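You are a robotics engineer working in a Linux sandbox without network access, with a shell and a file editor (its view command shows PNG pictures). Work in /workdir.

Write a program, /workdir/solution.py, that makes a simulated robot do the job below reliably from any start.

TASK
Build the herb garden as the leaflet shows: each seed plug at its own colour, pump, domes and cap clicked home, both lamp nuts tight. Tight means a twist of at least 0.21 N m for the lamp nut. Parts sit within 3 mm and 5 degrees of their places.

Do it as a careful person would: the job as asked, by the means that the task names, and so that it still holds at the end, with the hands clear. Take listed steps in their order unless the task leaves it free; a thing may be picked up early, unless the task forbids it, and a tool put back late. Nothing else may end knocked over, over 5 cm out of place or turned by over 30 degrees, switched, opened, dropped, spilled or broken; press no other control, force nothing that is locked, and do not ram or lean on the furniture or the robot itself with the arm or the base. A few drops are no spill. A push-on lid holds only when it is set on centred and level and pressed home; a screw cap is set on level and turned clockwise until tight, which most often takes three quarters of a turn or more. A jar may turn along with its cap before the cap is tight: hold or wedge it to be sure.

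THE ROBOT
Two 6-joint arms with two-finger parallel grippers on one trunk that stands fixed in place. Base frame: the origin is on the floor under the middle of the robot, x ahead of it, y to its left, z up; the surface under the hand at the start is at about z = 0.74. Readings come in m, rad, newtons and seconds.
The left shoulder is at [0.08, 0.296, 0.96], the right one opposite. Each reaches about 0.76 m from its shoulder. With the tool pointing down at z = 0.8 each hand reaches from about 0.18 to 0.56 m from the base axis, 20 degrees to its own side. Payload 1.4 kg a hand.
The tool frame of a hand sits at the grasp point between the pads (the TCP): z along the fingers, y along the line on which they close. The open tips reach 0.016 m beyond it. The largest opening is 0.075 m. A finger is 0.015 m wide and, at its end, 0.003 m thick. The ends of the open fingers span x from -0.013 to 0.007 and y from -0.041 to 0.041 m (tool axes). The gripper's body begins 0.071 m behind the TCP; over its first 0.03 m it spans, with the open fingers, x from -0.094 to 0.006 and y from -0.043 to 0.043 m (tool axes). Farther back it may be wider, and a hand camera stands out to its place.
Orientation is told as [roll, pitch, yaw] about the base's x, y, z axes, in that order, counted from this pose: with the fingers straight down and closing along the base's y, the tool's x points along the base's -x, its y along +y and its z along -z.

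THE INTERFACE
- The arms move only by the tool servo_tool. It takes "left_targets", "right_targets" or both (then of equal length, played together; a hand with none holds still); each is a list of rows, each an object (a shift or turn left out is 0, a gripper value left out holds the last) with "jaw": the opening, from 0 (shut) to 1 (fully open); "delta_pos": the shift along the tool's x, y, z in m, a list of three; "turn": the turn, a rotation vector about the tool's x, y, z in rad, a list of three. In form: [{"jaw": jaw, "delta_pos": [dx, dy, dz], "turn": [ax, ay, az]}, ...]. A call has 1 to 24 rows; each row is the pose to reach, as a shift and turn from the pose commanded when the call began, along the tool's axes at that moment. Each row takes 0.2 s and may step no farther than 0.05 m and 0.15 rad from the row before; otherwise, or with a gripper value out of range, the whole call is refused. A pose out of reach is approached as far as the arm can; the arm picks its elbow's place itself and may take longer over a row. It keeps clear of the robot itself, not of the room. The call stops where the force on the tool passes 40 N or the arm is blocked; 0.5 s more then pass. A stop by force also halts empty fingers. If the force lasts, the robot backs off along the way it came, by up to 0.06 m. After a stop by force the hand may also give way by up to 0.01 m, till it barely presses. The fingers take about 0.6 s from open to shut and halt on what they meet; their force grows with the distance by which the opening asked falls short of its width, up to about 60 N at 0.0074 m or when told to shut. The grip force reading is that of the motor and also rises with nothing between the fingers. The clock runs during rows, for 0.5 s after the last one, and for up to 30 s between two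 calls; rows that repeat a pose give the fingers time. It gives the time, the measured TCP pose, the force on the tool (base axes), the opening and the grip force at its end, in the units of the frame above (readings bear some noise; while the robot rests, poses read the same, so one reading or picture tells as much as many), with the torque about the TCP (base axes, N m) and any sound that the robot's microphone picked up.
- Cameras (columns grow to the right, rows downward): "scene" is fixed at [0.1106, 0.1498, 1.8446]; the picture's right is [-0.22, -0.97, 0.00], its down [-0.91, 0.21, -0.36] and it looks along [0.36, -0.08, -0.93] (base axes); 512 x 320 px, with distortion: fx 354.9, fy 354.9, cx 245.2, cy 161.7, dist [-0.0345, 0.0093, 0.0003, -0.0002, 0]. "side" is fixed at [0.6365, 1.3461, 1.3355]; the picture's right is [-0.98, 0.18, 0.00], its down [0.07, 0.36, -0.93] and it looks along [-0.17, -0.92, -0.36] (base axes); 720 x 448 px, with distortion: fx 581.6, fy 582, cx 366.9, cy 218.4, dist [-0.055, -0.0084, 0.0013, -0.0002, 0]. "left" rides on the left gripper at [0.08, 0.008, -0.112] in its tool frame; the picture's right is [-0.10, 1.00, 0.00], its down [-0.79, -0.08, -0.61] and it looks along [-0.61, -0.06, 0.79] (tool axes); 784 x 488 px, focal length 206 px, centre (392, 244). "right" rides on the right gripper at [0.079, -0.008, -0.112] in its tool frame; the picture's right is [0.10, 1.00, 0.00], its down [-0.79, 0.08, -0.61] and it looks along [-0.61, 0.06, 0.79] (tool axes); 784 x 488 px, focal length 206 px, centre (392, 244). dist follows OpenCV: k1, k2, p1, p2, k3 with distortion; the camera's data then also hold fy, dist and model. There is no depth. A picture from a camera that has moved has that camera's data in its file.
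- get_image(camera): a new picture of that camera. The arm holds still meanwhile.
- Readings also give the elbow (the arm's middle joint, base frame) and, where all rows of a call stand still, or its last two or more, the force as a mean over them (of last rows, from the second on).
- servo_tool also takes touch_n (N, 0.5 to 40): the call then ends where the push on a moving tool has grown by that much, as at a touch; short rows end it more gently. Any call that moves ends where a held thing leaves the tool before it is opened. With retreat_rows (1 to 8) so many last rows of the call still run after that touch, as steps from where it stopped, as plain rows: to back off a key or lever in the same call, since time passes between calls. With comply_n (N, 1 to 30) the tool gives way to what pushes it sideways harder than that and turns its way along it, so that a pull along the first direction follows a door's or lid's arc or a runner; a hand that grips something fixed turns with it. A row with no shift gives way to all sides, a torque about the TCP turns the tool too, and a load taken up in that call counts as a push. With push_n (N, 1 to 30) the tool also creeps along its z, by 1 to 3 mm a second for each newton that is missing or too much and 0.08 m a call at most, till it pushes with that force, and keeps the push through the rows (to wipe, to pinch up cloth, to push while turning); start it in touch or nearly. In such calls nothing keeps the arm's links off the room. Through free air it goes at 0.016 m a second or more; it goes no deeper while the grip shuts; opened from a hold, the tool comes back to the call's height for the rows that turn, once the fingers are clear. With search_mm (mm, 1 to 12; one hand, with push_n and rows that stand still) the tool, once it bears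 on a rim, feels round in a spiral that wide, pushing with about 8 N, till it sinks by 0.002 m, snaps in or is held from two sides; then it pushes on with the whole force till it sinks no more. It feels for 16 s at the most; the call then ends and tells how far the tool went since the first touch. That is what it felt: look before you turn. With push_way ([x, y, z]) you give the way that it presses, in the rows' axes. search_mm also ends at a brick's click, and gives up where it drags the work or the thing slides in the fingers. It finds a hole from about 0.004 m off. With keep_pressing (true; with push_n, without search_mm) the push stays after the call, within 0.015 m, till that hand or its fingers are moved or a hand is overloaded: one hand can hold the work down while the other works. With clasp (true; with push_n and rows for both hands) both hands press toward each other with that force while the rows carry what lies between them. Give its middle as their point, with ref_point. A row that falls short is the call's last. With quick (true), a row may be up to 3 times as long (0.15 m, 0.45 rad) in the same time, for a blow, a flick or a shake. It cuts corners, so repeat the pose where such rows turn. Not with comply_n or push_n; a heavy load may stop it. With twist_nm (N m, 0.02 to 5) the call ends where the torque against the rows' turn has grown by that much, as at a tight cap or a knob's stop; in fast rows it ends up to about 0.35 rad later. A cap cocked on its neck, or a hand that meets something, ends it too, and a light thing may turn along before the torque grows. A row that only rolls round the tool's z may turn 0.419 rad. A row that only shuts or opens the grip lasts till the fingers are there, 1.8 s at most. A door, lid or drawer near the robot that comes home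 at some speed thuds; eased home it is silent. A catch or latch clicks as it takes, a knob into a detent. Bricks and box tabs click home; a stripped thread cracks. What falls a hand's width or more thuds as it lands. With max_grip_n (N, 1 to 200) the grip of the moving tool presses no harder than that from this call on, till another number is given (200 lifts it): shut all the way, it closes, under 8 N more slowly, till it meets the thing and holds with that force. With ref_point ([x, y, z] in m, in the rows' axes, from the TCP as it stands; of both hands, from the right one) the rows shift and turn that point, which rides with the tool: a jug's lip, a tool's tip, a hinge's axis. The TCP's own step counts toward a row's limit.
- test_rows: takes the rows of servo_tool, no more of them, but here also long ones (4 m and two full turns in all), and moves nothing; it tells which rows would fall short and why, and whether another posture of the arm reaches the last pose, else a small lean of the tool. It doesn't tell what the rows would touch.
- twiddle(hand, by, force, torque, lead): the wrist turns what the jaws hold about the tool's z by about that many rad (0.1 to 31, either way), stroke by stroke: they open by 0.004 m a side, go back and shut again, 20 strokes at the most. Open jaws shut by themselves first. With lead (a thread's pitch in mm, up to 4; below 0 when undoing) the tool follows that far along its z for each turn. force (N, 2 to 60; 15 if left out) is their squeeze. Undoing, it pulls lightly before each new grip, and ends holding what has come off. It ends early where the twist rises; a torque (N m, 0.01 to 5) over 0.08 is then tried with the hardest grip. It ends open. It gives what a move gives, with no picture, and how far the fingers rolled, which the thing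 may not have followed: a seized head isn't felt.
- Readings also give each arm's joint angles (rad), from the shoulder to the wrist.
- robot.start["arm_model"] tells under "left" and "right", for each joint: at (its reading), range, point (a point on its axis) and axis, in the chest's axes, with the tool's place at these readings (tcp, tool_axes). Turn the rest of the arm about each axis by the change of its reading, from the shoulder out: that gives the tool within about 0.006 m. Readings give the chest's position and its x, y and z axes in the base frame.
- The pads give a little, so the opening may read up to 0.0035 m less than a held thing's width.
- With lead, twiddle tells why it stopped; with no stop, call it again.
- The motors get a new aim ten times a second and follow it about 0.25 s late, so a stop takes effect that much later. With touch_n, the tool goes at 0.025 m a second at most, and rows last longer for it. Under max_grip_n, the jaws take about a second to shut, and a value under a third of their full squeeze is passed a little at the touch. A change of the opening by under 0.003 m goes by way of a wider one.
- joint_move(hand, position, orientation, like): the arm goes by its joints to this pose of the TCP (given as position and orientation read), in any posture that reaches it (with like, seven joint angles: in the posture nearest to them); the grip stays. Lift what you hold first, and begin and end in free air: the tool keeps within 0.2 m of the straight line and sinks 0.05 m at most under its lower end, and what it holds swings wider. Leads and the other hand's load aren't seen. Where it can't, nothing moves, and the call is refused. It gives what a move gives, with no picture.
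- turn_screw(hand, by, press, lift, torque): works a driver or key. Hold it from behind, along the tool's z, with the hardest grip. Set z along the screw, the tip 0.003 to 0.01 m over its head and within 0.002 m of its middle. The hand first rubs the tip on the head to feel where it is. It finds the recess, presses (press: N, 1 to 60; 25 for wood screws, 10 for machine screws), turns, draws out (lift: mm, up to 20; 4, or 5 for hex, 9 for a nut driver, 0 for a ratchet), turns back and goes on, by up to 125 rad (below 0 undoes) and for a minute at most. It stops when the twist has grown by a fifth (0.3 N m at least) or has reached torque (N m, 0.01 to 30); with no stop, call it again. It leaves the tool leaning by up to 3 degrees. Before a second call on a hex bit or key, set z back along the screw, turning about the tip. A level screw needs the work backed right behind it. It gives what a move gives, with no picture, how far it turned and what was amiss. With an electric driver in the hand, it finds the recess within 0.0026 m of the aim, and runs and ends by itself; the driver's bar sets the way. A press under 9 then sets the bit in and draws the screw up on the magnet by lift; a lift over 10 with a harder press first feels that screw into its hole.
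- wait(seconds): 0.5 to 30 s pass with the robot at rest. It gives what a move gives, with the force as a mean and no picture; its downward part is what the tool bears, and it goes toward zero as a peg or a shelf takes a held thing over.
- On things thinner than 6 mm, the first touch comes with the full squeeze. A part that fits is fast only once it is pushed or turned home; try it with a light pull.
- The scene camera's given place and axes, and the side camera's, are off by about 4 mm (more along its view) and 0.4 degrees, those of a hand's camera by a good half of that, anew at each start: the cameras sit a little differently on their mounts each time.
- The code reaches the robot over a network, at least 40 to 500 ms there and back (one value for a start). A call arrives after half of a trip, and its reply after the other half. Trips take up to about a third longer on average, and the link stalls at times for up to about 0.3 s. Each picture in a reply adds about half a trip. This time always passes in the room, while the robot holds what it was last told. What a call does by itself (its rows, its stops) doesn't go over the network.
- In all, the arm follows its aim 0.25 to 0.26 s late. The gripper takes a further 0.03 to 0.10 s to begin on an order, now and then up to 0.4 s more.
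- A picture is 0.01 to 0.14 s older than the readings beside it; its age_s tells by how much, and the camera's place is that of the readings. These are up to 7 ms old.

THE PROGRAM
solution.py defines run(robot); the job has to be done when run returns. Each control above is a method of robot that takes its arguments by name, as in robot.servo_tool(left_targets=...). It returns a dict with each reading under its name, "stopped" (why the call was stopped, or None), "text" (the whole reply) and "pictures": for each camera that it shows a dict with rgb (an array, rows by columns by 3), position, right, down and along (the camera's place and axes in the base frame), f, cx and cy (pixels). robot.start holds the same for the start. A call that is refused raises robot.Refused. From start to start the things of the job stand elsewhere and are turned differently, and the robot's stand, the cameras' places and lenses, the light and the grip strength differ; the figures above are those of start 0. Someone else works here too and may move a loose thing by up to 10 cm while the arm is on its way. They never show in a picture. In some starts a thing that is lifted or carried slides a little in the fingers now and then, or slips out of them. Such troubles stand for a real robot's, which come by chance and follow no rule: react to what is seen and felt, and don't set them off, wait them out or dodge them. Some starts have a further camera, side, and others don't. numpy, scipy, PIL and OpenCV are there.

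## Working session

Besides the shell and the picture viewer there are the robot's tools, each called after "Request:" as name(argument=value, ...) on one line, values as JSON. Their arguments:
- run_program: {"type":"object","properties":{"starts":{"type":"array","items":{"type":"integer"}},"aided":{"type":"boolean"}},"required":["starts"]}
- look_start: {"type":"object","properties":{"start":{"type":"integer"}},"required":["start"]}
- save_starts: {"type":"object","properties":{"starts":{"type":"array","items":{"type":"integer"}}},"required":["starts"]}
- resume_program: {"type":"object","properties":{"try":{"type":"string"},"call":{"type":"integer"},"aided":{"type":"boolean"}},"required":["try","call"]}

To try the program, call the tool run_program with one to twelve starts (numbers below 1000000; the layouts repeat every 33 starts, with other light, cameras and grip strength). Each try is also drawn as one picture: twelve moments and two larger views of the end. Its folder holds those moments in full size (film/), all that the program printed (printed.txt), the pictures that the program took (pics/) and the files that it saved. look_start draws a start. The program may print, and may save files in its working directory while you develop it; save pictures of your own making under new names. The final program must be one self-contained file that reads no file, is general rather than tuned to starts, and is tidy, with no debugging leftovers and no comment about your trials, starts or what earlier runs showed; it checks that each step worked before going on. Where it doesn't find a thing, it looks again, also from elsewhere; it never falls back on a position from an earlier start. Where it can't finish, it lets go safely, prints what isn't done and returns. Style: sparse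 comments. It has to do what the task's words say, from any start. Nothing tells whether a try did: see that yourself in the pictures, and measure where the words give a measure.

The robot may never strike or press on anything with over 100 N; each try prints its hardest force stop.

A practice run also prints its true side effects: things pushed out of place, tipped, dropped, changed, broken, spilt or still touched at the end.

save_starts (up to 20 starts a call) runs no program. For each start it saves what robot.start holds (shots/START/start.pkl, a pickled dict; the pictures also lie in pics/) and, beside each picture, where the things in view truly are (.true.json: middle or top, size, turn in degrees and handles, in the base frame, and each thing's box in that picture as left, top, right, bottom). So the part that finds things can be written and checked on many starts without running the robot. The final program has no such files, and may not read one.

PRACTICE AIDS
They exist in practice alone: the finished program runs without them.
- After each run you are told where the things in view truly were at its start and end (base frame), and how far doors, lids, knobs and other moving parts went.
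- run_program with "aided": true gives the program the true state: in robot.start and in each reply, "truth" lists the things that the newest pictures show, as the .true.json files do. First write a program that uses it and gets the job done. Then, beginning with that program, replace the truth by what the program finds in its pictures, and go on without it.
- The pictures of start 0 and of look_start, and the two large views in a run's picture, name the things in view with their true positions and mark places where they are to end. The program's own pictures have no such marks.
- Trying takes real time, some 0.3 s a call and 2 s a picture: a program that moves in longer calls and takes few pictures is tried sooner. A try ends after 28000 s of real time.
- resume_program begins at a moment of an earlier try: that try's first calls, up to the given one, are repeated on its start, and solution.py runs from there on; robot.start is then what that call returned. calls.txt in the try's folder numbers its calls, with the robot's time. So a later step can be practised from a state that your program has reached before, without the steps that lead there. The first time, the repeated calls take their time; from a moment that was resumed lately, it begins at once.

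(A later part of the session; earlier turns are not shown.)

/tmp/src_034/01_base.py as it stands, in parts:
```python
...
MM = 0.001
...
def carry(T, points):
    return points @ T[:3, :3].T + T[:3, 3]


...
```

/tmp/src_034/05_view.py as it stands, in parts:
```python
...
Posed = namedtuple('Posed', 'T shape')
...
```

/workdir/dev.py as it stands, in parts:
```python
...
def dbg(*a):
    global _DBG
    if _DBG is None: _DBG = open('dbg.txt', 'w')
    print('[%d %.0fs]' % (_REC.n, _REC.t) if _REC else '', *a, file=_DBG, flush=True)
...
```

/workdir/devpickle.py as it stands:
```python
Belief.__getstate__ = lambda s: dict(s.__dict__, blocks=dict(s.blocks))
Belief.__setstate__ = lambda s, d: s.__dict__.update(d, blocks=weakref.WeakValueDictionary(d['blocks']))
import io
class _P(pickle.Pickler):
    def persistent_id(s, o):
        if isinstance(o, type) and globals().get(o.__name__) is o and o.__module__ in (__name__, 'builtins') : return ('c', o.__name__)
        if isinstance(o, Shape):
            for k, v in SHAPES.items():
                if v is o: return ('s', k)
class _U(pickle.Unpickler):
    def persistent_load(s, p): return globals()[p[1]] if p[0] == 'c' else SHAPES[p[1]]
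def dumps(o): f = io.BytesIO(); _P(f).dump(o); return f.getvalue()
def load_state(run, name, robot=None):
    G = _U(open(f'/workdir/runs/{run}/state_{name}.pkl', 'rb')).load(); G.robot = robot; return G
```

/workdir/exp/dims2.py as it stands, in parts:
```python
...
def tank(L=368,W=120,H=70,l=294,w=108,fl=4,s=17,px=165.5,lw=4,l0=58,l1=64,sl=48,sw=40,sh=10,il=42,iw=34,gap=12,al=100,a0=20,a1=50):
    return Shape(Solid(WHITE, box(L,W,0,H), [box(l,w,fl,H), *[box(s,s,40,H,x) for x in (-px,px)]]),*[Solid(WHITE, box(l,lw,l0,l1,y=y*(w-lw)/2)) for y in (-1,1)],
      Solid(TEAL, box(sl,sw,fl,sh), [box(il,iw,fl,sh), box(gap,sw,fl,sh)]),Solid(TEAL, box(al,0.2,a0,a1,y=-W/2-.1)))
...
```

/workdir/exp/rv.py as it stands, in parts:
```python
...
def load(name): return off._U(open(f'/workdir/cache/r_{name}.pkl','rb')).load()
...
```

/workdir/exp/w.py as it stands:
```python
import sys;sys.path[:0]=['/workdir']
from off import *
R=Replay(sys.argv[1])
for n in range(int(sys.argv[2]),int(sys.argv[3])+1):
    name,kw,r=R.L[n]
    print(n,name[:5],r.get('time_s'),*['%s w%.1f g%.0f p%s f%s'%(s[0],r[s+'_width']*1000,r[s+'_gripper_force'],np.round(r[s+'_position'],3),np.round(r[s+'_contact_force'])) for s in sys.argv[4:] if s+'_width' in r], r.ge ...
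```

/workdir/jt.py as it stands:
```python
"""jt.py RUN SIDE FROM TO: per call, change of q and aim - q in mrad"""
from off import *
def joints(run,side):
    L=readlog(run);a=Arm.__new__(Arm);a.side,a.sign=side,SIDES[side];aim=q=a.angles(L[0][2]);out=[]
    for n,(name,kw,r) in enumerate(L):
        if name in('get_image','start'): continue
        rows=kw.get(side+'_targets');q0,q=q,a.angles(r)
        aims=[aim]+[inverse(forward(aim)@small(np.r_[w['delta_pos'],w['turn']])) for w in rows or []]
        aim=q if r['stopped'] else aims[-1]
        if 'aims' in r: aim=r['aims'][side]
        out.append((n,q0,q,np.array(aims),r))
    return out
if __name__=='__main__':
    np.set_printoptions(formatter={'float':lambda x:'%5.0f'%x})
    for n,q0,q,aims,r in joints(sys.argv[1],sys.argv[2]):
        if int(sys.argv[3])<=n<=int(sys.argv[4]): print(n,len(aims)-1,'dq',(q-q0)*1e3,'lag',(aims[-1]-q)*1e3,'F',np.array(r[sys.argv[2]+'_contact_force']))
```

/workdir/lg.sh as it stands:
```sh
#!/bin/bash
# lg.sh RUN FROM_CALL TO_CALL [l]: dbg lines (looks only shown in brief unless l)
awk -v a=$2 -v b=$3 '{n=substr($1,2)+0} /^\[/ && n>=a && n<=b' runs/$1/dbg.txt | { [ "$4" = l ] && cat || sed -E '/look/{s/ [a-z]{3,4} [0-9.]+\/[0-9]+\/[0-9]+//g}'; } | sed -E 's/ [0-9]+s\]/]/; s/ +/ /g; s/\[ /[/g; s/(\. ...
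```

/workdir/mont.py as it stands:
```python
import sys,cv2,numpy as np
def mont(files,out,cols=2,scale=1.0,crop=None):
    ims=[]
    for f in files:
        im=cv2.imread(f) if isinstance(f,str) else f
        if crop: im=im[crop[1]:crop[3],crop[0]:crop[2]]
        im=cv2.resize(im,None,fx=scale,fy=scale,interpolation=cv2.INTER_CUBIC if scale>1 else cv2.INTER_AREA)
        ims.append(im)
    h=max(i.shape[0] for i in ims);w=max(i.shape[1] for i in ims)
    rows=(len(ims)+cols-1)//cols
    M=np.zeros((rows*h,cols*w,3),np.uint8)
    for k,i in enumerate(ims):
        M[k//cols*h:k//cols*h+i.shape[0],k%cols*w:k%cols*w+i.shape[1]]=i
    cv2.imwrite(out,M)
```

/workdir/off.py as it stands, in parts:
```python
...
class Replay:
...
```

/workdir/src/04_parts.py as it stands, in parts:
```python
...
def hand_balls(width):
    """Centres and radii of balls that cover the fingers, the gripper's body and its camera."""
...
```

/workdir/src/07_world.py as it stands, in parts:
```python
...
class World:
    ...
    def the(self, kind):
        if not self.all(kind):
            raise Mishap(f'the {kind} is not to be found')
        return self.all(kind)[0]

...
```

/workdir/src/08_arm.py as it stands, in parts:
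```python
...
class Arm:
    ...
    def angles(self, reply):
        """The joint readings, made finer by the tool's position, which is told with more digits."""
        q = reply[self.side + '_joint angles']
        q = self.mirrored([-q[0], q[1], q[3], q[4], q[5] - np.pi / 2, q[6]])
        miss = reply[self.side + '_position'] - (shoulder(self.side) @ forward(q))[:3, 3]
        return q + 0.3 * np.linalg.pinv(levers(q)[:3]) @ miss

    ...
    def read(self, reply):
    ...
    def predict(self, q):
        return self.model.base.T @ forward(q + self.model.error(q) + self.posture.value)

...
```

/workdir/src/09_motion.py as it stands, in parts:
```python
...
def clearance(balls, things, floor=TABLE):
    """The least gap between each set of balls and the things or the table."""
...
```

```bash
cd /workdir && ./lg.sh 040_start329 570 616 | cut -c1-170 ; echo; ./lg.sh 040_start330 560 578 | cut -c1-260; echo; ./lg.sh 040_start321 200 212 | cut -c1-200; ./lg.sh 040_start324 0 70 | cut -c1-200 | grep -i -E "tank|TOUR"
```

```text
[571] look l POST 0.88/97/2 BAR 0.95/178/0
[572] look r POST 0.90/81/3 BAR 0.96/182/0
[574] look r POST 0.89/83/1 BAR 0.94/177/0
[574] line up seen [1.86 -3.09] turn 0.00 tilt [2.80 0.39] height 4.9
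[574] line up seen [1.62 -3.08] turn 0.00 tilt [2.80 0.39] height 7.0
[575] line up [1.23 -1.33] turn 0.00 tilt [2.81 0.42] height 5.3
[575] line up [0.98 -1.31] turn 0.00 tilt [2.81 0.42] height 7.0
[576] line up [1.63 0.18] turn 0.00 tilt [2.86 0.63] height 5.2
[576] line up [1.37 0.21] turn 0.00 tilt [2.86 0.63] height 7.6
[577] line up [2.09 0.05] turn 0.00 tilt [2.92 0.84] height 4.8
[577] line up [1.81 0.08] turn 0.00 tilt [2.92 0.84] height 8.1
[578] line up [2.23 0.23] turn 0.00 tilt [3.06 1.06] height 4.5
[578] line up [1.95 0.27] turn 0.00 tilt [3.06 1.06] height 8.2
[579] line up [1.68 -0.33] turn 0.00 tilt [3.12 1.32] height 4.1
[579] line up [1.41 -0.30] turn 0.00 tilt [3.12 1.32] height 8.0
[580] line up [2.10 -0.50] turn 0.00 tilt [3.21 1.45 ] height 4.1
[580] line up [1.80 -0.46] turn 0.00 tilt [3.21 1.45 ] height 8.8
[581] line up [2.25 -0.41] turn 0.00 tilt [3.31 1.54] height 4.2
[581] line up [1.93 -0.36 ] turn 0.00 tilt [3.31 1.54] height 9.1
[582] line up [2.27 -0.59] turn 0.00 tilt [3.32 1.70] height 3.6
[582] line up [1.96 -0.54] turn 0.00 tilt [3.32 1.70] height 9.1
[583] line up [2.24 -0.58 ] turn 0.00 tilt [3.32 1.69] height 3.6
[583] line up [1.95 -0.53] turn 0.00 tilt [3.32 1.69] height 8.6
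[584] line up [2.02 -0.63] turn 0.00 tilt [3.34 1.67] height 4.0
[584] line up [1.71 -0.58] turn 0.00 tilt [3.34 1.67] height 8.9
[585] line up [2.14 -0.94] turn 0.00 tilt [3.45 1.71] height 4.0
[585] line up [1.81 -0.88] turn 0.00 tilt [3.45 1.71] height 9.3
[588] MISHAP lamp bar a pose is out of reach
[613] found bar [0.30 0.00 0.73] 0.73 2
[613] TOUR missing []
[613] end holds [-10, -10]
[613] tilt 0.0 [array([0.17, 0. ]), array([-0.17, 0. ])]
[613] tight route -0.00 25
[615] look l BAR 0.99/177/6
[616] look r BAR 0.99/170/3

[560] line up [0.29 -0.82 ] turn -0.23 tilt [-0.67 -0.71] height 9.5
[561] line up [-0.08 0.11] turn -0.12 tilt [-0.77 -0.56] height 9.6
[562] look r TANK 0.99/112/0 POST 0.96/164/1
[563] look l TANK 0.95/132/9 POST 0.97/82/0
[563] line up seen [-0.15 0.18] turn -0.15 tilt [-0.85 -0.57] height 9.6
[564] sunk 6.3
[565] pressed 6 [-0.31 -0.18 -0.49 -0.03 0.06 -0.10] False
[565] down [-0.23 -0.26 0.57]
[565] in seat [0.21 -0.12 0.57] [-0.04 0.06]
[568] look r TANK 0.99/107/1 POST 0.90/153/2
[568] in seat [0.02 0.17 0.42] [-0.02 0.46]
[568] SAVED post 2
[568] end holds [10, 10]
[568] tilt 3.0 [array([0.15, -0. ]), array([-0.15, 0. ])]
[568] tight route -6.85e-05 25
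[571] look l BAR 0.99/220/4
[572] look r BAR 0.97/223/7
[573] >> stopped in row 4 (left hand): the force on the tool passed its limit at 40 N (the readings are from after the stop); the commanded pose is now the measured one
[574] resynced left None
[575] resynced right None
[575] MISHAP lamp bar a move was stopped

[200] look l BASKET 0.88/82/0
[200] in hand [-0.67 -0.07 1.94 0.21 0.06 -0.06]
[202] look l DECK 0.83/322/4 BASKET 0.85/72/0
[203] approach [4.16 0.14 2.33]
[203] line up [6.55 -0.55] turn 0.00 tilt [-0.24 -0.59] height 4.7
[204] line up [-0.83 -2.24] turn 0.00 tilt [-0.02 0.86] height 5.0
[205] line up [0.44 1.18] turn 0.00 tilt [0.57 0.39] height 5.0
[206] sunk 7.3
[207] down [-1.84 0.14 0.56 ]
[210] look l DECK 0.00/207/38 BASKET 0.91/55/0
[210] MISHAP basil basket the deck is not where it should be
[44] MISHAP tank within reach the tank is not to be found
[68] found tank [0.63 -0.08 0.74 ] 0.70 1
[68] TOUR missing []
[68] tank goal [0.46 -0.02 0.74] 90.0 [40, 20]
```

```bash
cd /workdir && cat src/09_motion.py
```

```text
# ---------------------------------------------------------------- moving and looking

HOME = (0.45, 0.0, 1.35, 1.45, 0, 0)
SURVEY = [(0.0, 0.12, 1.27, 1.48, 0.0, 0.0), (0.68, 0.47, 1.07, 1.46, -0.28, -0.9), (0.4, 0.7, 0.72, 1.36, -0.12, -0.9),
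          (-0.15, 0.7, 0.72, 1.36, -0.22, 0.41), (-0.71, 0.72, 0.73, 1.21, 0.25, -0.4),
          (-0.61, 0.41, 1.23, 1.4, 0.1, 0.9), (0.06, 0.16, 1.54, 1.06, 0.0, 0.0)]
VARIANTS = [(0, 0, 0, 0, 0, 0), (0.12, -0.1, 0.12, -0.1, 0, 0.4), (0.22, 0.04, -0.06, -0.15, 0, -0.4)]
ROOMY = 0.03


def clearance(balls, things, floor=TABLE):
    """The least gap between each set of balls and the things or the table."""
    points, radii = balls[..., :3].reshape(-1, 3), balls[..., 3].ravel()
    bottoms = points[:, 2] - radii
    gaps = np.minimum(bottoms - floor, ROOMY)
    for thing in things:
        T, shape = thing.T, thing.shape
        corners = carry(T, shape.corners)
        low, high = corners.min(0), corners.max(0)
        near = np.flatnonzero(bottoms < high[2] + ROOMY)
        for k in (1, 0):
            near = near[np.abs(points[near, k] - (low[k] + high[k]) / 2) < (high[k] - low[k]) / 2 + radii[near] + ROOMY]
        if len(near):
            gaps[near] = np.minimum(gaps[near], shape.distance(carry(inv(T), points[near])) - radii[near])
    return gaps.reshape(balls.shape[:-1]).min(-1)


def arm_balls(arm, q, width):
    T, points, _ = linkage(q + arm.model.offset.value)
    balls = hand_balls(round(width, 3))
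    centres = np.vstack([carry(T, balls[:, :3]), np.linspace(points[3], points[2], 7)])
    return np.c_[carry(arm.model.base.T, centres), np.r_[balls[:, 3], 0.05, [0.04] * 6]]


def shape_balls(T, shape):
    return np.c_[carry(T, shape.points), np.zeros(len(shape.points))]


class Mover(Body):
    """Moves the arms clear of the things and keeps track of these."""

    world = None

    def tour(self, variant=0):
        """Pictures from all over the table; each variant looks from somewhere else."""
        views, twist = [], np.array(VARIANTS[variant])
        tops = [carry(t.T, t.shape.corners)[:, 2].max() for t in self.world.all('post')] if self.world else []
        height = 0.07 * (max(tops, default=0) > TABLE + 0.19)
        for stops in zip(SURVEY, SURVEY[:1] + SURVEY[-2:0:-1] + SURVEY[-1:]):
            goals = {arm: lifted(arm.mirrored(q + twist), height) for arm, q in zip(self.arms, stops)}
            self.follow({arm: sweep(arm.q, q) for arm, q in goals.items()})
            views.extend(self.picture(arm) for arm in self.arms)
        return views

    def survey(self):
        """Calibrates the arms and finds the things."""
        views = self.tour()
        for arm in self.arms:
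            own = [view for view in views if view.arm is arm]
            balance_colours(own)
            calibrate_mount(own)
        spots = calibrate(self.belief, views)
        self.world = World(self.belief, views)
        self.world.survey(views, spots)
        if any(map(self.world.missing, KINDS)):
            self.world.survey(views + self.tour(1), spots)

    def resurvey(self, *wanted):
        """Finds out what has moved, and looks from elsewhere too while a wanted thing is missing."""
        self.withdraw(self.arms)
        views = []
        for variant in range(len(VARIANTS)):
            del views[:-2 * len(SURVEY)]
            views += self.tour(variant)
            self.world.review(views)
            dbg_tour(self, views)
            if not any(map(self.world.missing, wanted)):
                break

    def obstacles(self, *without):
        return [thing for thing in self.world.things if thing not in without] if self.world else []

    def gaps(self, arm, way, width):
        balls = np.array([arm_balls(arm, q, width) for q in way])
        if arm.held:
            load = [shape_balls(arm.predict(q) @ arm.held.local, arm.held.shape) for q in way]
            balls = np.concatenate([balls, load], axis=1)
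        travel = np.r_[0, np.cumsum(norm(np.diff(balls[..., :3], axis=0), axis=2).mean(1))]
        trunk = [min(5 * arm.trunk_gap(q) + 0.02, ROOMY) for q in way]
        return np.minimum(clearance(balls, self.obstacles(arm.held)), trunk), travel

    def route(self, arm, goal, width):
        """The lowest way to a posture that keeps clear of everything."""
        def escapes(q):
            for inward, rise in itertools.product((0, 0.05, 0.1), (0, 0.04, 0.09, 0.15, 0.22)):
                yield rise + 8 * inward, [q] + [lifted(q, 0.01, inward)] * (inward > 0) + [lifted(q, rise, inward)] * (rise > 0)

        tried = []
        for (_, out), (_, back) in sorted(itertools.product(escapes(arm.q), escapes(goal)), key=lambda p: p[0][0] + p[1][0]):
            way = sweep(*out, *back[::-1])
            fine = [arm.q] + [q for a, b in zip([arm.q] + way, way) for q in ((a + b) / 2, b)]
            gaps, travel = self.gaps(arm, fine, max(width, arm.width))
            needed = np.minimum(gaps[0] + 0.15 * travel, gaps[-1] + 0.15 * (travel[-1] - travel)) - MM
            tried.append(((gaps - np.minimum(needed, 0.025)).min(), gaps.min() - min(gaps[0], gaps[-1], 0.008), way))
            slack, _, way = max(tried, key=lambda entry: entry[0])
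            if slack >= -0.004 * (len(tried) // 25):
                dbg_route(slack, len(tried))
                return way
            if len(tried) == 74:
                break
        slack, loss, way = max(tried, key=lambda entry: entry[0] + entry[1])
        dbg_route(slack, 99)
        if loss < -4 * MM:
            raise Mishap('there is no free way for the arm')
        return way

    def follow(self, ways, width=None, **options):
        aims = {arm: arm.lead(way) for arm, way in ways.items()}
        rest = max(settling([arm.q] + way) for arm, way in ways.items())
        if not self.play({arm: way + way[-1:] * rest for arm, way in aims.items()}, width, **options):
            raise Mishap('a move was stopped')

    def withdraw(self, arms):
        ways = {arm: self.route(arm, arm.mirrored(HOME), 0) for arm in arms
                if np.abs(arm.q - arm.mirrored(HOME)).max() > 0.1}
        if ways:
            self.follow(ways)

    def go(self, goals, width=None):
        """Moves arms to postures; an arm with no goal gets out of the way first."""
        self.withdraw([arm for arm in self.arms if arm not in goals])
        self.follow({arm: self.route(arm, q, width or 0) for arm, q in goals.items()}, width)

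    def glide(self, goals, step=0.012, **options):
        """Moves hands straight to poses."""
        self.follow({arm: arm.line(T, step) for arm, T in goals.items()}, **options)

    def rise(self, arms, height):
        """Lifts hands straight up, or as nearly so as they can."""
        ways = {}
        for arm in arms:
            try:
                ways[arm] = arm.line(raised(arm.T, height))
            except Mishap:
                ways[arm] = [lifted(arm.q, share * height) for share in (0.25, 0.5, 0.75, 1)]
        self.follow(ways)

    def jaws(self, arms, width):
        """Sets the opening of grippers on slack arms."""
        self.play({arm: [arm.q] * 2 for arm in arms}, width)

    def shut(self, arms, force):
        """Closes grippers on slack arms till they squeeze; the lighter the squeeze, the longer that takes."""
        ways = {arm: [arm.q] * (2 + int(100 / force)) for arm in arms}
        for _ in range(4):
            self.play(ways, 0, max_grip_n=force)
            if min(arm.squeeze for arm in arms) > 0.5 * force:
                break

    def trim(self, goals, points, turning):
        """Takes out small level errors at a point of each hand with the wrist, which sticks least."""
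        rows, ways = {}, {}
        for arm, T in goals.items():
            now, point, count = arm.T, carry(inv(arm.T), points[arm]), 2 + turning
            miss = np.r_[(carry(T, point) - carry(now, point))[:2], rotvec(T[:3, :3] @ now[:3, :3].T)[2]]
            step = np.zeros(6)
            step[3:3 + count] = np.linalg.solve(levers(arm.posture.angles, point)[[0, 1, 5][:count], 3:3 + count],
                                                miss[:count])
            way = ways[arm] = np.sign(step) * (np.abs(step) > 0.0015)
            slack, friction = arm.q + np.clip(arm.aim - arm.q, -0.002, 0.002) * (way == 0), arm.friction(arm.q, way)
            run_up, aim = slack - friction - 0.012 * way, slack + step + friction
            rows[arm] = [run_up, run_up, aim - 0.01 * way, aim, aim]
            dbg_trim(arm, step)
        if not self.play(rows):
            raise Mishap('a move was stopped')
        for arm, way in ways.items():
            arm.learn(way)

    def glance(self, arm, *without):
        """Takes a picture and corrects the belief by the nearest things in it."""
        view, world = self.picture(arm), self.world
        eye = view.T[:3, 3]
        marks = [t for t in self.obstacles(*without) if t.kind != 'leaflet' and view.shows(t.T, t.shape)]
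        for mark in sorted(marks, key=lambda t: norm(t.middle - eye) - t.shape.radius)[:4]:
            match = world.observe(view, mark)
            dbg_mark(mark, match)
            world.changed |= mark.kind in SMALL and not mark.parent and match.amount > 30 and 0 < match.support < 0.3
        return view

    def look(self, arm, *things):
        """Tells how well each thing shows in a new picture."""
        view = self.glance(arm, *things)
        matches = [self.world.track(view, thing) for thing in things]
        dbg_view(self, view, things, matches)
        return matches
```

```bash
cd /workdir && python see.py 040_start330 571:bar:300 572:bar:300 && sed -n 573,575p runs/040_start330/calls.txt | cut -c1-400; cat see.py | head -40
```

```text
573 1041.6 s servo_tool
574 1042.6 s joint_move
575 1043.6 s joint_move
"""see.py RUN CALL[:kind[:radius_px]] ... [-n no overlay]: the pictures of these calls with the believed edges"""
from off import *
def load_views(run):
    f = open(f'/workdir/runs/{run}/views.pkl', 'rb'); D = {}
    while True:
        try: e = pickle.load(f); D[e[0]] = e
        except EOFError: return D
class V_(View):
    T = None
    def __init__(s, R, e):
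        n, side, s.T, P, s.width, bal, s.things = e; N = namedtuple('N', 'T balance'); s.posture = s.arm = N(P, bal); s.hands = [(s.posture, hand(s.width))]
        s.rgb = np.ascontiguousarray(cv2.imread(R.files[n])[..., ::-1]); p = R.L[n][2]['pictures'][side]; s.focal = p['f']; s.middle = np.array([p['cx'], p['cy']]) - 0.5
        s.lens = np.array([[s.focal, 0, s.middle[0]], [0, s.focal, s.middle[1]], [0, 0, 1]])
if __name__ == '__main__':
    run = glob.glob(f'/workdir/runs/{sys.argv[1]}')[0].split('/')[-1]; R = Replay(run); D = load_views(run); ims = []
    for a in sys.argv[2:]:
        if a == '-n': continue
        a = a.split(':'); v = V_(R, D[min(D, key=lambda n: abs(n - int(a[0])))])
        items = [Posed(T, SHAPES[k]) for k, T, _ in v.things if v.shows(T, SHAPES[k])] * ('-n' not in sys.argv)
        if len(a) == 1: ims.append(overlay(v, items, 1)); continue
        k, T, _ = max((t for t in v.things if t[0] == a[1]), key=lambda t: t[2] - norm(t[1][:3, 3] - v.posture.T[:3, 3])); r = int(a[2]) if len(a) > 2 else 60
        c = v.pixels(carry(inv(v.T) @ T, np.array(eval(a[3])) * MM if len(a) > 3 else SHAPES[k].centre)); ims.append(overlay(v, items, 200 / r, (*(c - r), *(c + r))))
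    mont(ims, '/workdir/v/a.png', min(len(ims), 2 if ims[0].shape[1] > 500 else 3 if len(ims) != 4 else 4))
```

```bash
cd /workdir && python see.py 040_start330 571 572 && python jt.py 040_start330 left 570 575; python exp/w.py 040_start330 570 577 l; python - <<'EOF'
from off import *
R=Replay('040_start330')
print(R.L[573][2]['text'])
print(R.L[573][1]['left_targets'])
EOF
```

```text
570 2 dq [   -0     0     0    -0    -0    -0] lag [    4    20    -0    -4    -6   -10] F [   -0    -0     3]
573 4 dq [    2    47    19   -46    -4    -7] lag [   11    67    10   -81   -20   -18] F [    1    -0     3]
574 0 dq [   -0    -0     0     0    -0     0] lag [    0     0    -0    -0     0    -0] F [   -2    -1     2]
575 0 dq [    0     0     0     0     0     0] lag [    0     0    -0    -0     0    -0] F [   -1     0     1]
570 servo 1039.0  
571 get_i None  
572 get_i None  
573 servo 1041.6 stopped in row 4 (left hand): the force on the tool passed its limit at 40 N (the readings are from after the stop); the commanded pose is now the measured one 
574 joint 1042.6  
575 joint 1043.6  
576 servo 1044.6  
577 servo 1046.2  
time_s: 1041.6
left_position: [0.3154, 0.2233, 0.772]
left_orientation: [-0.052, -0.171, -1.627]
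left_contact_force: [0.7, -0.2, 3.1]
left_wrist_torque: [-0.07, -0.23, 0.01]
left_width: 0.0615
left_gripper_force: 0.1
left_joint angles: [0.337, 0.361, 0.0, 2.302, 0.483, 1.391, -1.295]
left_elbow: [0.1665, 0.2626, 1.2023]
right_position: [0.293, -0.0909, 0.7679]
right_orientation: [-0.003, -0.189, 1.422]
right_contact_force: [1.4, 0.4, -2.2]
right_wrist_torque: [0.04, -0.02, -0.03]
right_width: 0.0623
right_gripper_force: 0.2
right_joint angles: [0.757, 0.464, 0.0, 2.162, 0.365, 1.457, -0.656]
right_elbow: [0.1606, -0.2069, 1.1956]
left joints allow a turn about the tool's z of: [0.698, -3.491]
right joints allow a turn about the tool's z of: [2.793, -1.396]
chest position: [-0.0003, -0.0001, 0.9599]
chest axes: [[1.0, 0.0, 0.0001], [0.0, 1.0, 0.0], [-0.0001, 0.0, 1.0]]
stops so far: 1, the hardest at 40 N
stopped in row 4 (left hand): the force on the tool passed its limit at 40 N (the readings are from after the stop); the commanded pose is now the measured one
[{'delta_pos': [0.0016161, -0.0021933, 0.0102361], 'turn': [0.0064204, -0.0104795, 0.0019653]}, {'delta_pos': [0.0031025, -0.0004006, 0.0197528], 'turn': [0.0046693, -0.0144116, 0.0039731]}, {'delta_pos': [0.0045875, 0.0013984, 0.0292712], 'turn': [0.0029167, -0.0183424, 0.0059811]}, {'delta_pos': [0.0045875, 0.0013984, 0.0292712], 'turn': [0.0029167, -0.0183424, 0.0059811]}]
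```

View /workdir/v/a.png

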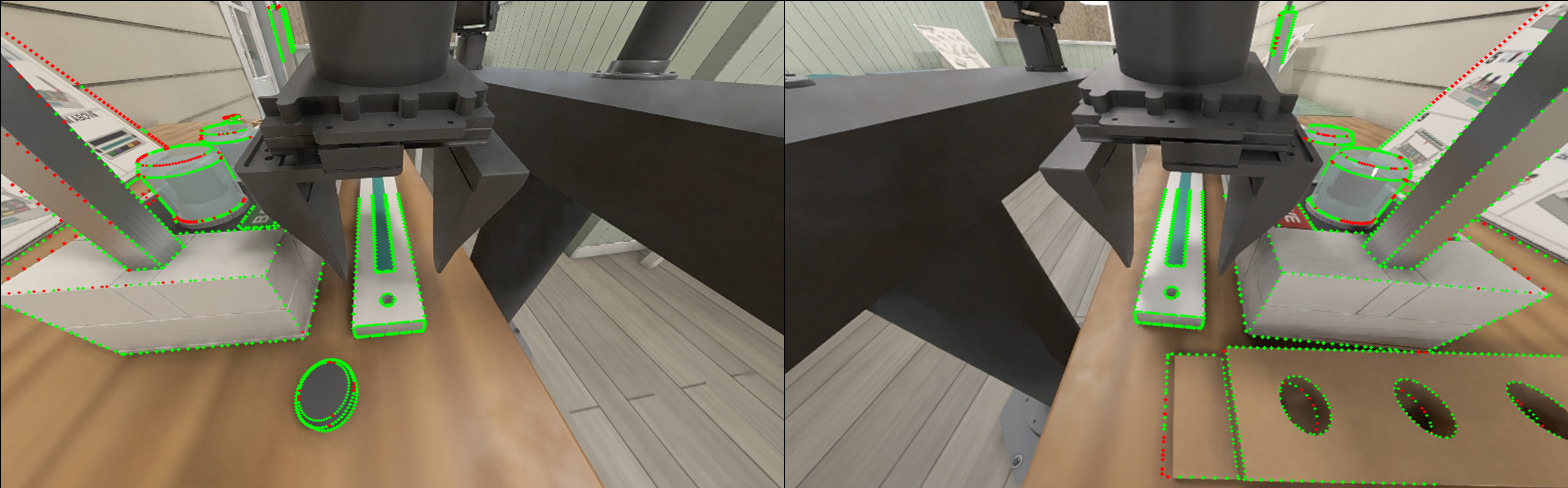

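```bash
cd /workdir && cat > /tmp/t.py <<'EOF'
from off import *
run='040_start330'
G=load_state(run,'post 2');R=Replay(run)
bar=G.world.the('bar');tank=G.world.the('tank')
D={}
f=open(f'runs/{run}/views.pkl','rb')
while True:
    try: e=pickle.load(f);D[e[0]]=e
    except EOFError: break
for n,arm in ((571,G.left),(572,G.right)):
    _,side,VT,P,w,bal,things=D[n]
    Tb=[t for k,t,_ in things if k=='bar'][0];Tt=[t for k,t,_ in things if k=='tank'][0]
    q0=arm.angles(R.L[570][2])
    corr=P@inv(arm.predict(q0))
    for c in (570,573):
        T=corr@arm.predict(arm.angles(R.L[c][2]))
        b=hand_balls(round(w,3));b=np.c_[carry(T,b[:,:3]),b[:,3]]
        print(side,c,'tcp in bar',((inv(Tb)@T)[:3,3]/MM).round(1),'gap bar %.1f tank %.1f'%(clearance(b,[Posed(Tb,bar.shape)],0)/MM,clearance(b,[Posed(Tt,tank.shape)],0)/MM),
          [round(clearance(b-(0,0,d*MM,0),[Posed(Tt,tank.shape)],0)/MM,1) for d in range(0,35,5)])
EOF
PYTHONPATH=. timeout 100 python /tmp/t.py; grep -n "def hand" -A22 src/04_parts.py | head -60; ./lg.sh 040_start330 578 625 | cut -c1-150 | grep -v "line up"
```

```text
16:def hand(width):
17-    """The gripper at an opening, in the tool's axes; of its edges only the outline is kept."""
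18-    solids = [Solid(DARK, Polytope(list(itertools.product((-94, 7), (-43, 43), (-87, -56))), [])),
19-              Solid(DARK, Round(-215, -86, 57, x=-44))]
20-    for s, k in itertools.product((-1, 1), range(3)):
21-        corners = [(x, s * (y + width / MM / 2), z) for z, back, inner, outer in FINGER[k:k + 2]
22-                   for x in (back, 6.6) for y in (inner, outer)]
23-        solids.append(Solid(DARK, Polytope(corners, [(0, 4), (3, 7)] if k < 2 else [])))
24-    return Shape(*solids)
25-
26-
27-@functools.lru_cache(maxsize=200)
28:def hand_balls(width):
29-    """Centres and radii of balls that cover the fingers, the gripper's body and its camera."""
30-    balls = [(86.5, y, -120.7, 14.5) for y in (-11, 11)] + [(x, 0, -120, 11) for x in (10, 28, 46, 64)]
31-    balls += [(-44, 0, z, 40) for z in (-120, -155, -190)]
32-    balls += [(x, y, z, 6) for x in np.linspace(-91, 4, 7) for y in np.linspace(-40, 40, 6) for z in (-60, -84)]
33-    for z in (16, 11, 5, -2, -9, -16, -23, -30, -37, -44, -52):
34-        back, inner, outer = (np.interp(z, FINGER[::-3, 0], FINGER[::-3, k]) for k in (1, 2, 3))
35-        balls += [(x, s * (y + width / MM / 2), z, 0) for x in np.linspace(back, 6.6, 3 if z > 0 else 5)
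36-                  for y in (inner, outer) for s in (-1, 1)]
37-    return np.array(balls) * MM
38-
39-
40-def kit():
41-    bore, filler, ends = Round(30, 48.9, 27), Round(0, 22.8, 20.4), (-POST_X, POST_X)
42-    shapes = {
43-        'tank': Shape(Solid(WHITE, box(368, 119.8, 0, 69.4), [box(294, 107.6, 62, 69.4), box(294, 98, 7, 62)]
44-                            + [box(17, 17, 40, 69.4, x) for x in ends]),
45-                      Solid(TEAL, box(46, 38, 7, 13), [box(41.6, 33.6, 7, 13), box(13, 38, 7, 13)]),
46-                      Solid(TEAL, box(100, 0.2, 20.8, 51, y=-60))),
47-        'deck': Shape(Solid(DARK, box(291.6, 106, 0, 4.5), [Round(0, 4.5, 31, x=x) for _, x in HERBS.values()]
48-                            + [filler]),
49-                      Solid(DARK, Round(4.5, 22.8, 26.6), [filler]),
50-                      *[Solid(colour, box(48.4, 21.6, 4.5, 4.8, x, -37.4)) for colour, x in HERBS.values()]),
[599] sought bar 0.55 0.98 [-1.43 -1.54 -1.74 -4.93 0.71 -0.31]
[599] TOUR missing []
[599] end holds [-10, 0]
[599] tilt 3.0 [array([0.17, 0. ]), array([-0.15, 0. ])]
[599] tight route -0.00 25
[599] tight route -0.00 25
[601] look l BAR 0.99/164/3
[602] look r BAR 0.97/190/0
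[603] approach [0.68 -1.68 1.75] [0.35 -0.49 -0.69]
[604] gripped bar [-0.19, 0.0] spare 14
[606] look l POST 0.92/77/1 BAR 0.84/156/1
[607] look r POST 0.96/75/0 BAR 0.97/137/0
[609] look l POST 0.93/81/2 BAR 0.78/153/2
[610] look r POST 0.88/85/4 BAR 0.95/130/0
[612] look l POST 0.00/0/0 BAR 0.81/155/0
[613] look r POST 0.89/33/1 BAR 0.94/122/0
[615] look r POST 0.92/33/0 BAR 0.95/131/0
[617] look r POST 0.89/33/0 BAR 0.95/130/0
[618] sunk 4.2
[619] look l POST 0.00/0/0 BAR 0.81/155/0
[620] sunk 6.2
[622] look l POST 0.82/14/0 BAR 0.82/147/0
[623] look r POST 0.83/35/3 BAR 0.96/131/0
[623] studs [22.73 23.19 ]Traceback (most recent call last):
  File "/tmp/t.py", line 1, in <module>
    from off import *
  File "/workdir/off.py", line 3, in <module>
    for _f in sorted(glob.glob('/workdir/src/[0-9]*.py')): exec(compile(open(_f).read(), _f, 'exec'))
                                                           ~~~~^^^^^^^^^^^^^^^^^^^^^^^^^^^^^^^^^^^^^^
  File "/workdir/src/01_base.py", line 13, in <module>
    import cv2
ModuleNotFoundError: No module named 'cv2'
```

```bash
cd /workdir && echo $PYTHONPATH; cp /tmp/t.py t_.py && timeout 100 python t_.py; sed -n 1,15p src/04_parts.py
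```

```text
left 570 tcp in bar [156.4   4.2  49.3] gap bar 16.5 tank 13.4 [np.float64(13.4), np.float64(11.4), np.float64(11.1), np.float64(9.2), np.float64(8.8), np.float64(6.6), np.float64(6.4)]
left 573 tcp in bar [157.8   9.1  33.7] gap bar 0.3 tank 12.8 [np.float64(12.8), np.float64(10.4), np.float64(10.2), np.float64(9.9), np.float64(9.7), np.float64(9.7), np.float64(9.7)]
right 570 tcp in bar [-157.7   -0.9   50.1] gap bar 17.3 tank 9.1 [np.float64(9.1), np.float64(7.0), np.float64(6.5), np.float64(4.7), np.float64(3.3), np.float64(2.5), np.float64(1.2)]
right 573 tcp in bar [-161.7    5.2   26. ] gap bar 1.5 tank 6.3 [np.float64(6.3), np.float64(5.0), np.float64(5.0), np.float64(5.0), np.float64(5.0), np.float64(5.1), np.float64(5.1)]
# ---------------------------------------------------------------- the kit and the hands (mm)

WOOD, WHITE, DARK, TEAL = (130, 99, 66), (180, 179, 173), (55, 55, 54), (62, 142, 138)
GLASS, SOIL, MIRROR = (132, 146, 144), (58, 48, 42), (np.nan,) * 3
HERBS = {'basil': ((62, 124, 66), -118), 'thyme': ((102, 72, 138), -58),
         'dill': ((185, 152, 42), 58), 'chive': ((160, 54, 50), 118)}
POST_X = 166
SHOULDER = 149.7 * MM
STORED = np.array([(-42, 0, 8), (42, 0, 8)]) * MM
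# A finger in sections: z, x of its back edge, and y of its inner and outer face.
FINGER = np.array([(16, -3.7, 0, 2.6), (-10, -26.6, 0.8, 7.0), (-50, -62, 2.7, 23.2), (-63, -92, 3, 28)])
OPEN = 0.075


@functools.lru_cache(maxsize=200)
```

```bash
cd /workdir && cat > t_.py <<'EOF'
import glob,re
for r in sorted(glob.glob('runs/040_*')):
    L=open(r+'/dbg.txt').read().split('\n')
    a=[i for i,l in enumerate(L) if 'SAVED post 2' in l][0];b=[i for i,l in enumerate(L) if 'SAVED lamp bar' in l][0]
    out=[];last=None
    for l in L[a:b]:
        m=re.match(r'\[(\d+)[^\]]*\]\s+line up (seen)?\s*\[(.*?)\]',l)
        if m:
            if (m[1],m[2])==last: continue
            last=(m[1],m[2]);out.append(('*' if m[2] else '')+','.join('%.1f'%float(x) for x in m[3].split()))
        elif 'sunk' in l: out.append('S'+l.split()[-1])
        elif 'MISHAP' in l: out.append('MISHAP')
    print(r[-3:],' '.join(out))
EOF
python t_.py; grep -n "JOINT_LOW\|JOINT_HIGH" src/01_base.py; python jt.py 040_start329 left 573 585;python jt.py 040_start329 right 573 585
```

```text
320 *-0.6,0.2 S6.0 *-0.5,0.7 S6.7
321 *-1.1,-0.1 0.6,-0.2 *0.9,-0.3 S5.1 *1.8,-0.4 2.1,-0.0 2.1,0.1 1.8,0.4 1.1,-1.1 1.0,0.5 1.2,-0.1 1.3,0.3 0.7,0.1 *0.9,0.1 S4.5
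323 *-0.7,0.3 S4.5 *1.5,-0.1 0.9,-1.7 0.6,-0.3 *0.4,0.4 S6.7
324 *0.6,-0.4 S7.3 *-0.0,0.7 S6.1
326 *0.1,-0.6 S6.9 *0.7,0.4 0.4,-1.6 0.1,0.4 *0.0,1.4 -0.4,0.8 *0.2,1.1 S6.2
327 *-3.0,-0.5 -2.1,-0.9 -2.5,-0.8 -2.6,0.2 -3.0,0.9 -2.9,0.7 -2.3,-0.3 -2.4,0.3 -2.7,1.0 -2.1,0.1 -1.9,0.3 -2.1,0.7 -1.8,-0.0 -2.1,0.1 -1.9,-0.4 -2.0,-0.1 -2.0,-0.1 -2.0,-0.1 -2.2,0.8 -2.1,0.0 -2.2,0.9 -2.5,-0.2 -2.3,0.3 -2.2,1.6 -2.2,1.6 -1.9,0.9 *-1.7,0.6 S7.8 *2.4,1.9 -0.5,0.1 *-0.4,0.2 S5.3
328 *-0.9,-1.7 -1.5,-0.5 -1.2,-0.9 -0.9,-0.7 *-1.0,-1.2 -1.3,-1.4 -2.0,0.5 -1.9,0.2 -2.0,0.6 -2.2,1.5 -1.3,-0.2 *-0.9,-0.4 S4.4 *4.2,-1.1 1.1,-0.3 1.1,-0.1 0.9,-0.7 0.6,-1.2 1.4,0.0 0.7,0.4 *0.2,0.9 S4.0
329 *1.9,-3.1 1.2,-1.3 1.6,0.2 2.1,0.1 2.2,0.2 1.7,-0.3 2.1,-0.5 2.3,-0.4 2.3,-0.6 2.2,-0.6 2.0,-0.6 2.1,-0.9 MISHAP *0.1,-2.6 0.6,-1.2 0.4,-1.2 0.5,-1.1 *-0.1,-1.0 S6.4 *1.9,0.8 -0.2,0.2 *-0.8,-0.0 S4.8
330 MISHAP *1.4,0.9 -0.5,0.7 *-0.6,-0.8 S4.2 *0.2,-0.8 S6.2
334 *-1.2,-1.5 -0.3,0.9 *-0.6,1.4 0.2,0.8 *0.1,1.0 S6.8 *2.2,1.3 1.5,0.1 0.1,-1.2 -0.1,-0.4 *-0.0,-0.7 S6.5
340 *-2.2,-0.5 -0.8,-0.2 *-0.8,-0.5 S6.3 *0.8,3.8 -0.5,0.3 *-0.2,1.0 S4.5
350 *0.2,-1.2 0.8,-0.4 *0.2,-0.7 S5.4 *1.3,-0.6 1.0,-0.5 1.3,0.3 0.0,-0.5 *-0.5,0.2 S5.7
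111:JOINT_LOW = np.array([-2.4, -1.45, 0.52, -1.51, -1.51, -2.03])
112:JOINT_HIGH = np.array([2.4, 2.0, 2.95, 1.51, 1.51, 2.03])
167:    return np.clip([q[0], *middle, *q[4:]], JOINT_LOW, JOINT_HIGH)
174:    return min((q - JOINT_LOW).min(), (JOINT_HIGH - q).min(), max(q[2] - 0.63, (q[2] - JOINT_LOW[2]) / 20))
573 2 dq [  -30     7   -43    45    50    38] lag [   -4    18   -28    12     9    11] F [   -8     2    -5]
575 2 dq [   -5     5    -7     3     2     5] lag [   -7    19   -26    16     6    14] F [   -6     3    -5]
576 2 dq [   -2     7   -13     7    -0     0] lag [   -6    11   -13    10     4    15] F [   -6     2    -3]
577 2 dq [    5     7   -12     9     0    -3] lag [    2    11   -13    10     1    -5] F [   -6     1    -5]
578 2 dq [    2     9   -14    11    -0    -4] lag [    7    12   -15     9    -0   -10] F [   -8    -1    -5]
579 2 dq [    2    12   -17    12     0    -6] lag [    6     9   -12     8    -1    -8] F [   -8     0    -5]
580 2 dq [   -0     5   -11     9     0    -0] lag [    3    14   -16    10    -0    -6] F [   -9     1    -6]
581 2 dq [   -0     6   -10     7    -0    -2] lag [    2    16   -20    13     0    -3] F [  -10     1    -7]
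582 2 dq [    0     1    -2     1     0    -2] lag [    4    21   -29    19    -0    -4] F [   -8     1    -6]
583 2 dq [   -0     2    -1     2    -0     2] lag [    2    21   -31    19     0    -6] F [   -7     1    -5]
584 2 dq [   -0     5    -9     5    -0    -4] lag [    2    18   -23    16     0    -0] F [   -8     2    -6]
585 2 dq [   -2     4    -8     5     2     0] lag [    2    18   -22    15    -2     0] F [   -8     3    -5]
573 2 dq [  -23   -14    64   -51    56    32] lag [  -11   -22    -3    -3     8    14] F [    8     2     1]
575 2 dq [   -5     3    -5     5     1     7] lag [  -11    15   -19    12    10    14] F [   -6    -1    -3]
576 2 dq [   -4     0     0     4     2     2] lag [   -7    16   -22    12     7    14] F [   -6     0    -3]
577 2 dq [   -0     2    -0     1     2    -2] lag [   -5    18   -27    15     2    12] F [   -6    -1    -4]
578 2 dq [   -2     2    -2     2     3    -2] lag [   -6    20   -28    15    -0    15] F [   -8     1    -4]
579 2 dq [   -0     7    -8     4     2    -3] lag [   -7    16   -23    13    -0    16] F [   -9    -1    -4]
580 2 dq [   -0     0    -0     1     2    -2] lag [   -8    20   -27    15     1    16] F [   -6     0    -4]
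581 2 dq [   -1    -0     0     0     2    -2] lag [   -8    22   -29    17     1    17] F [   -7    -1    -3]
582 2 dq [    0     3    -2     2     1     0] lag [   -9    19   -28    16     3    15] F [   -8     0    -4]
583 2 dq [   -0     0    -0    -0    -0     0] lag [   -9    22   -30    18     5    15] F [   -8    -1    -4]
584 2 dq [   -0     0    -2     0    -0    -2] lag [   -9    22   -28    18     5    17] F [   -7    -1    -4]
585 2 dq [   -0     0     0     0     2     0] lag [   -9    21   -29    17     4    15] F [   -7    -1    -3]
```

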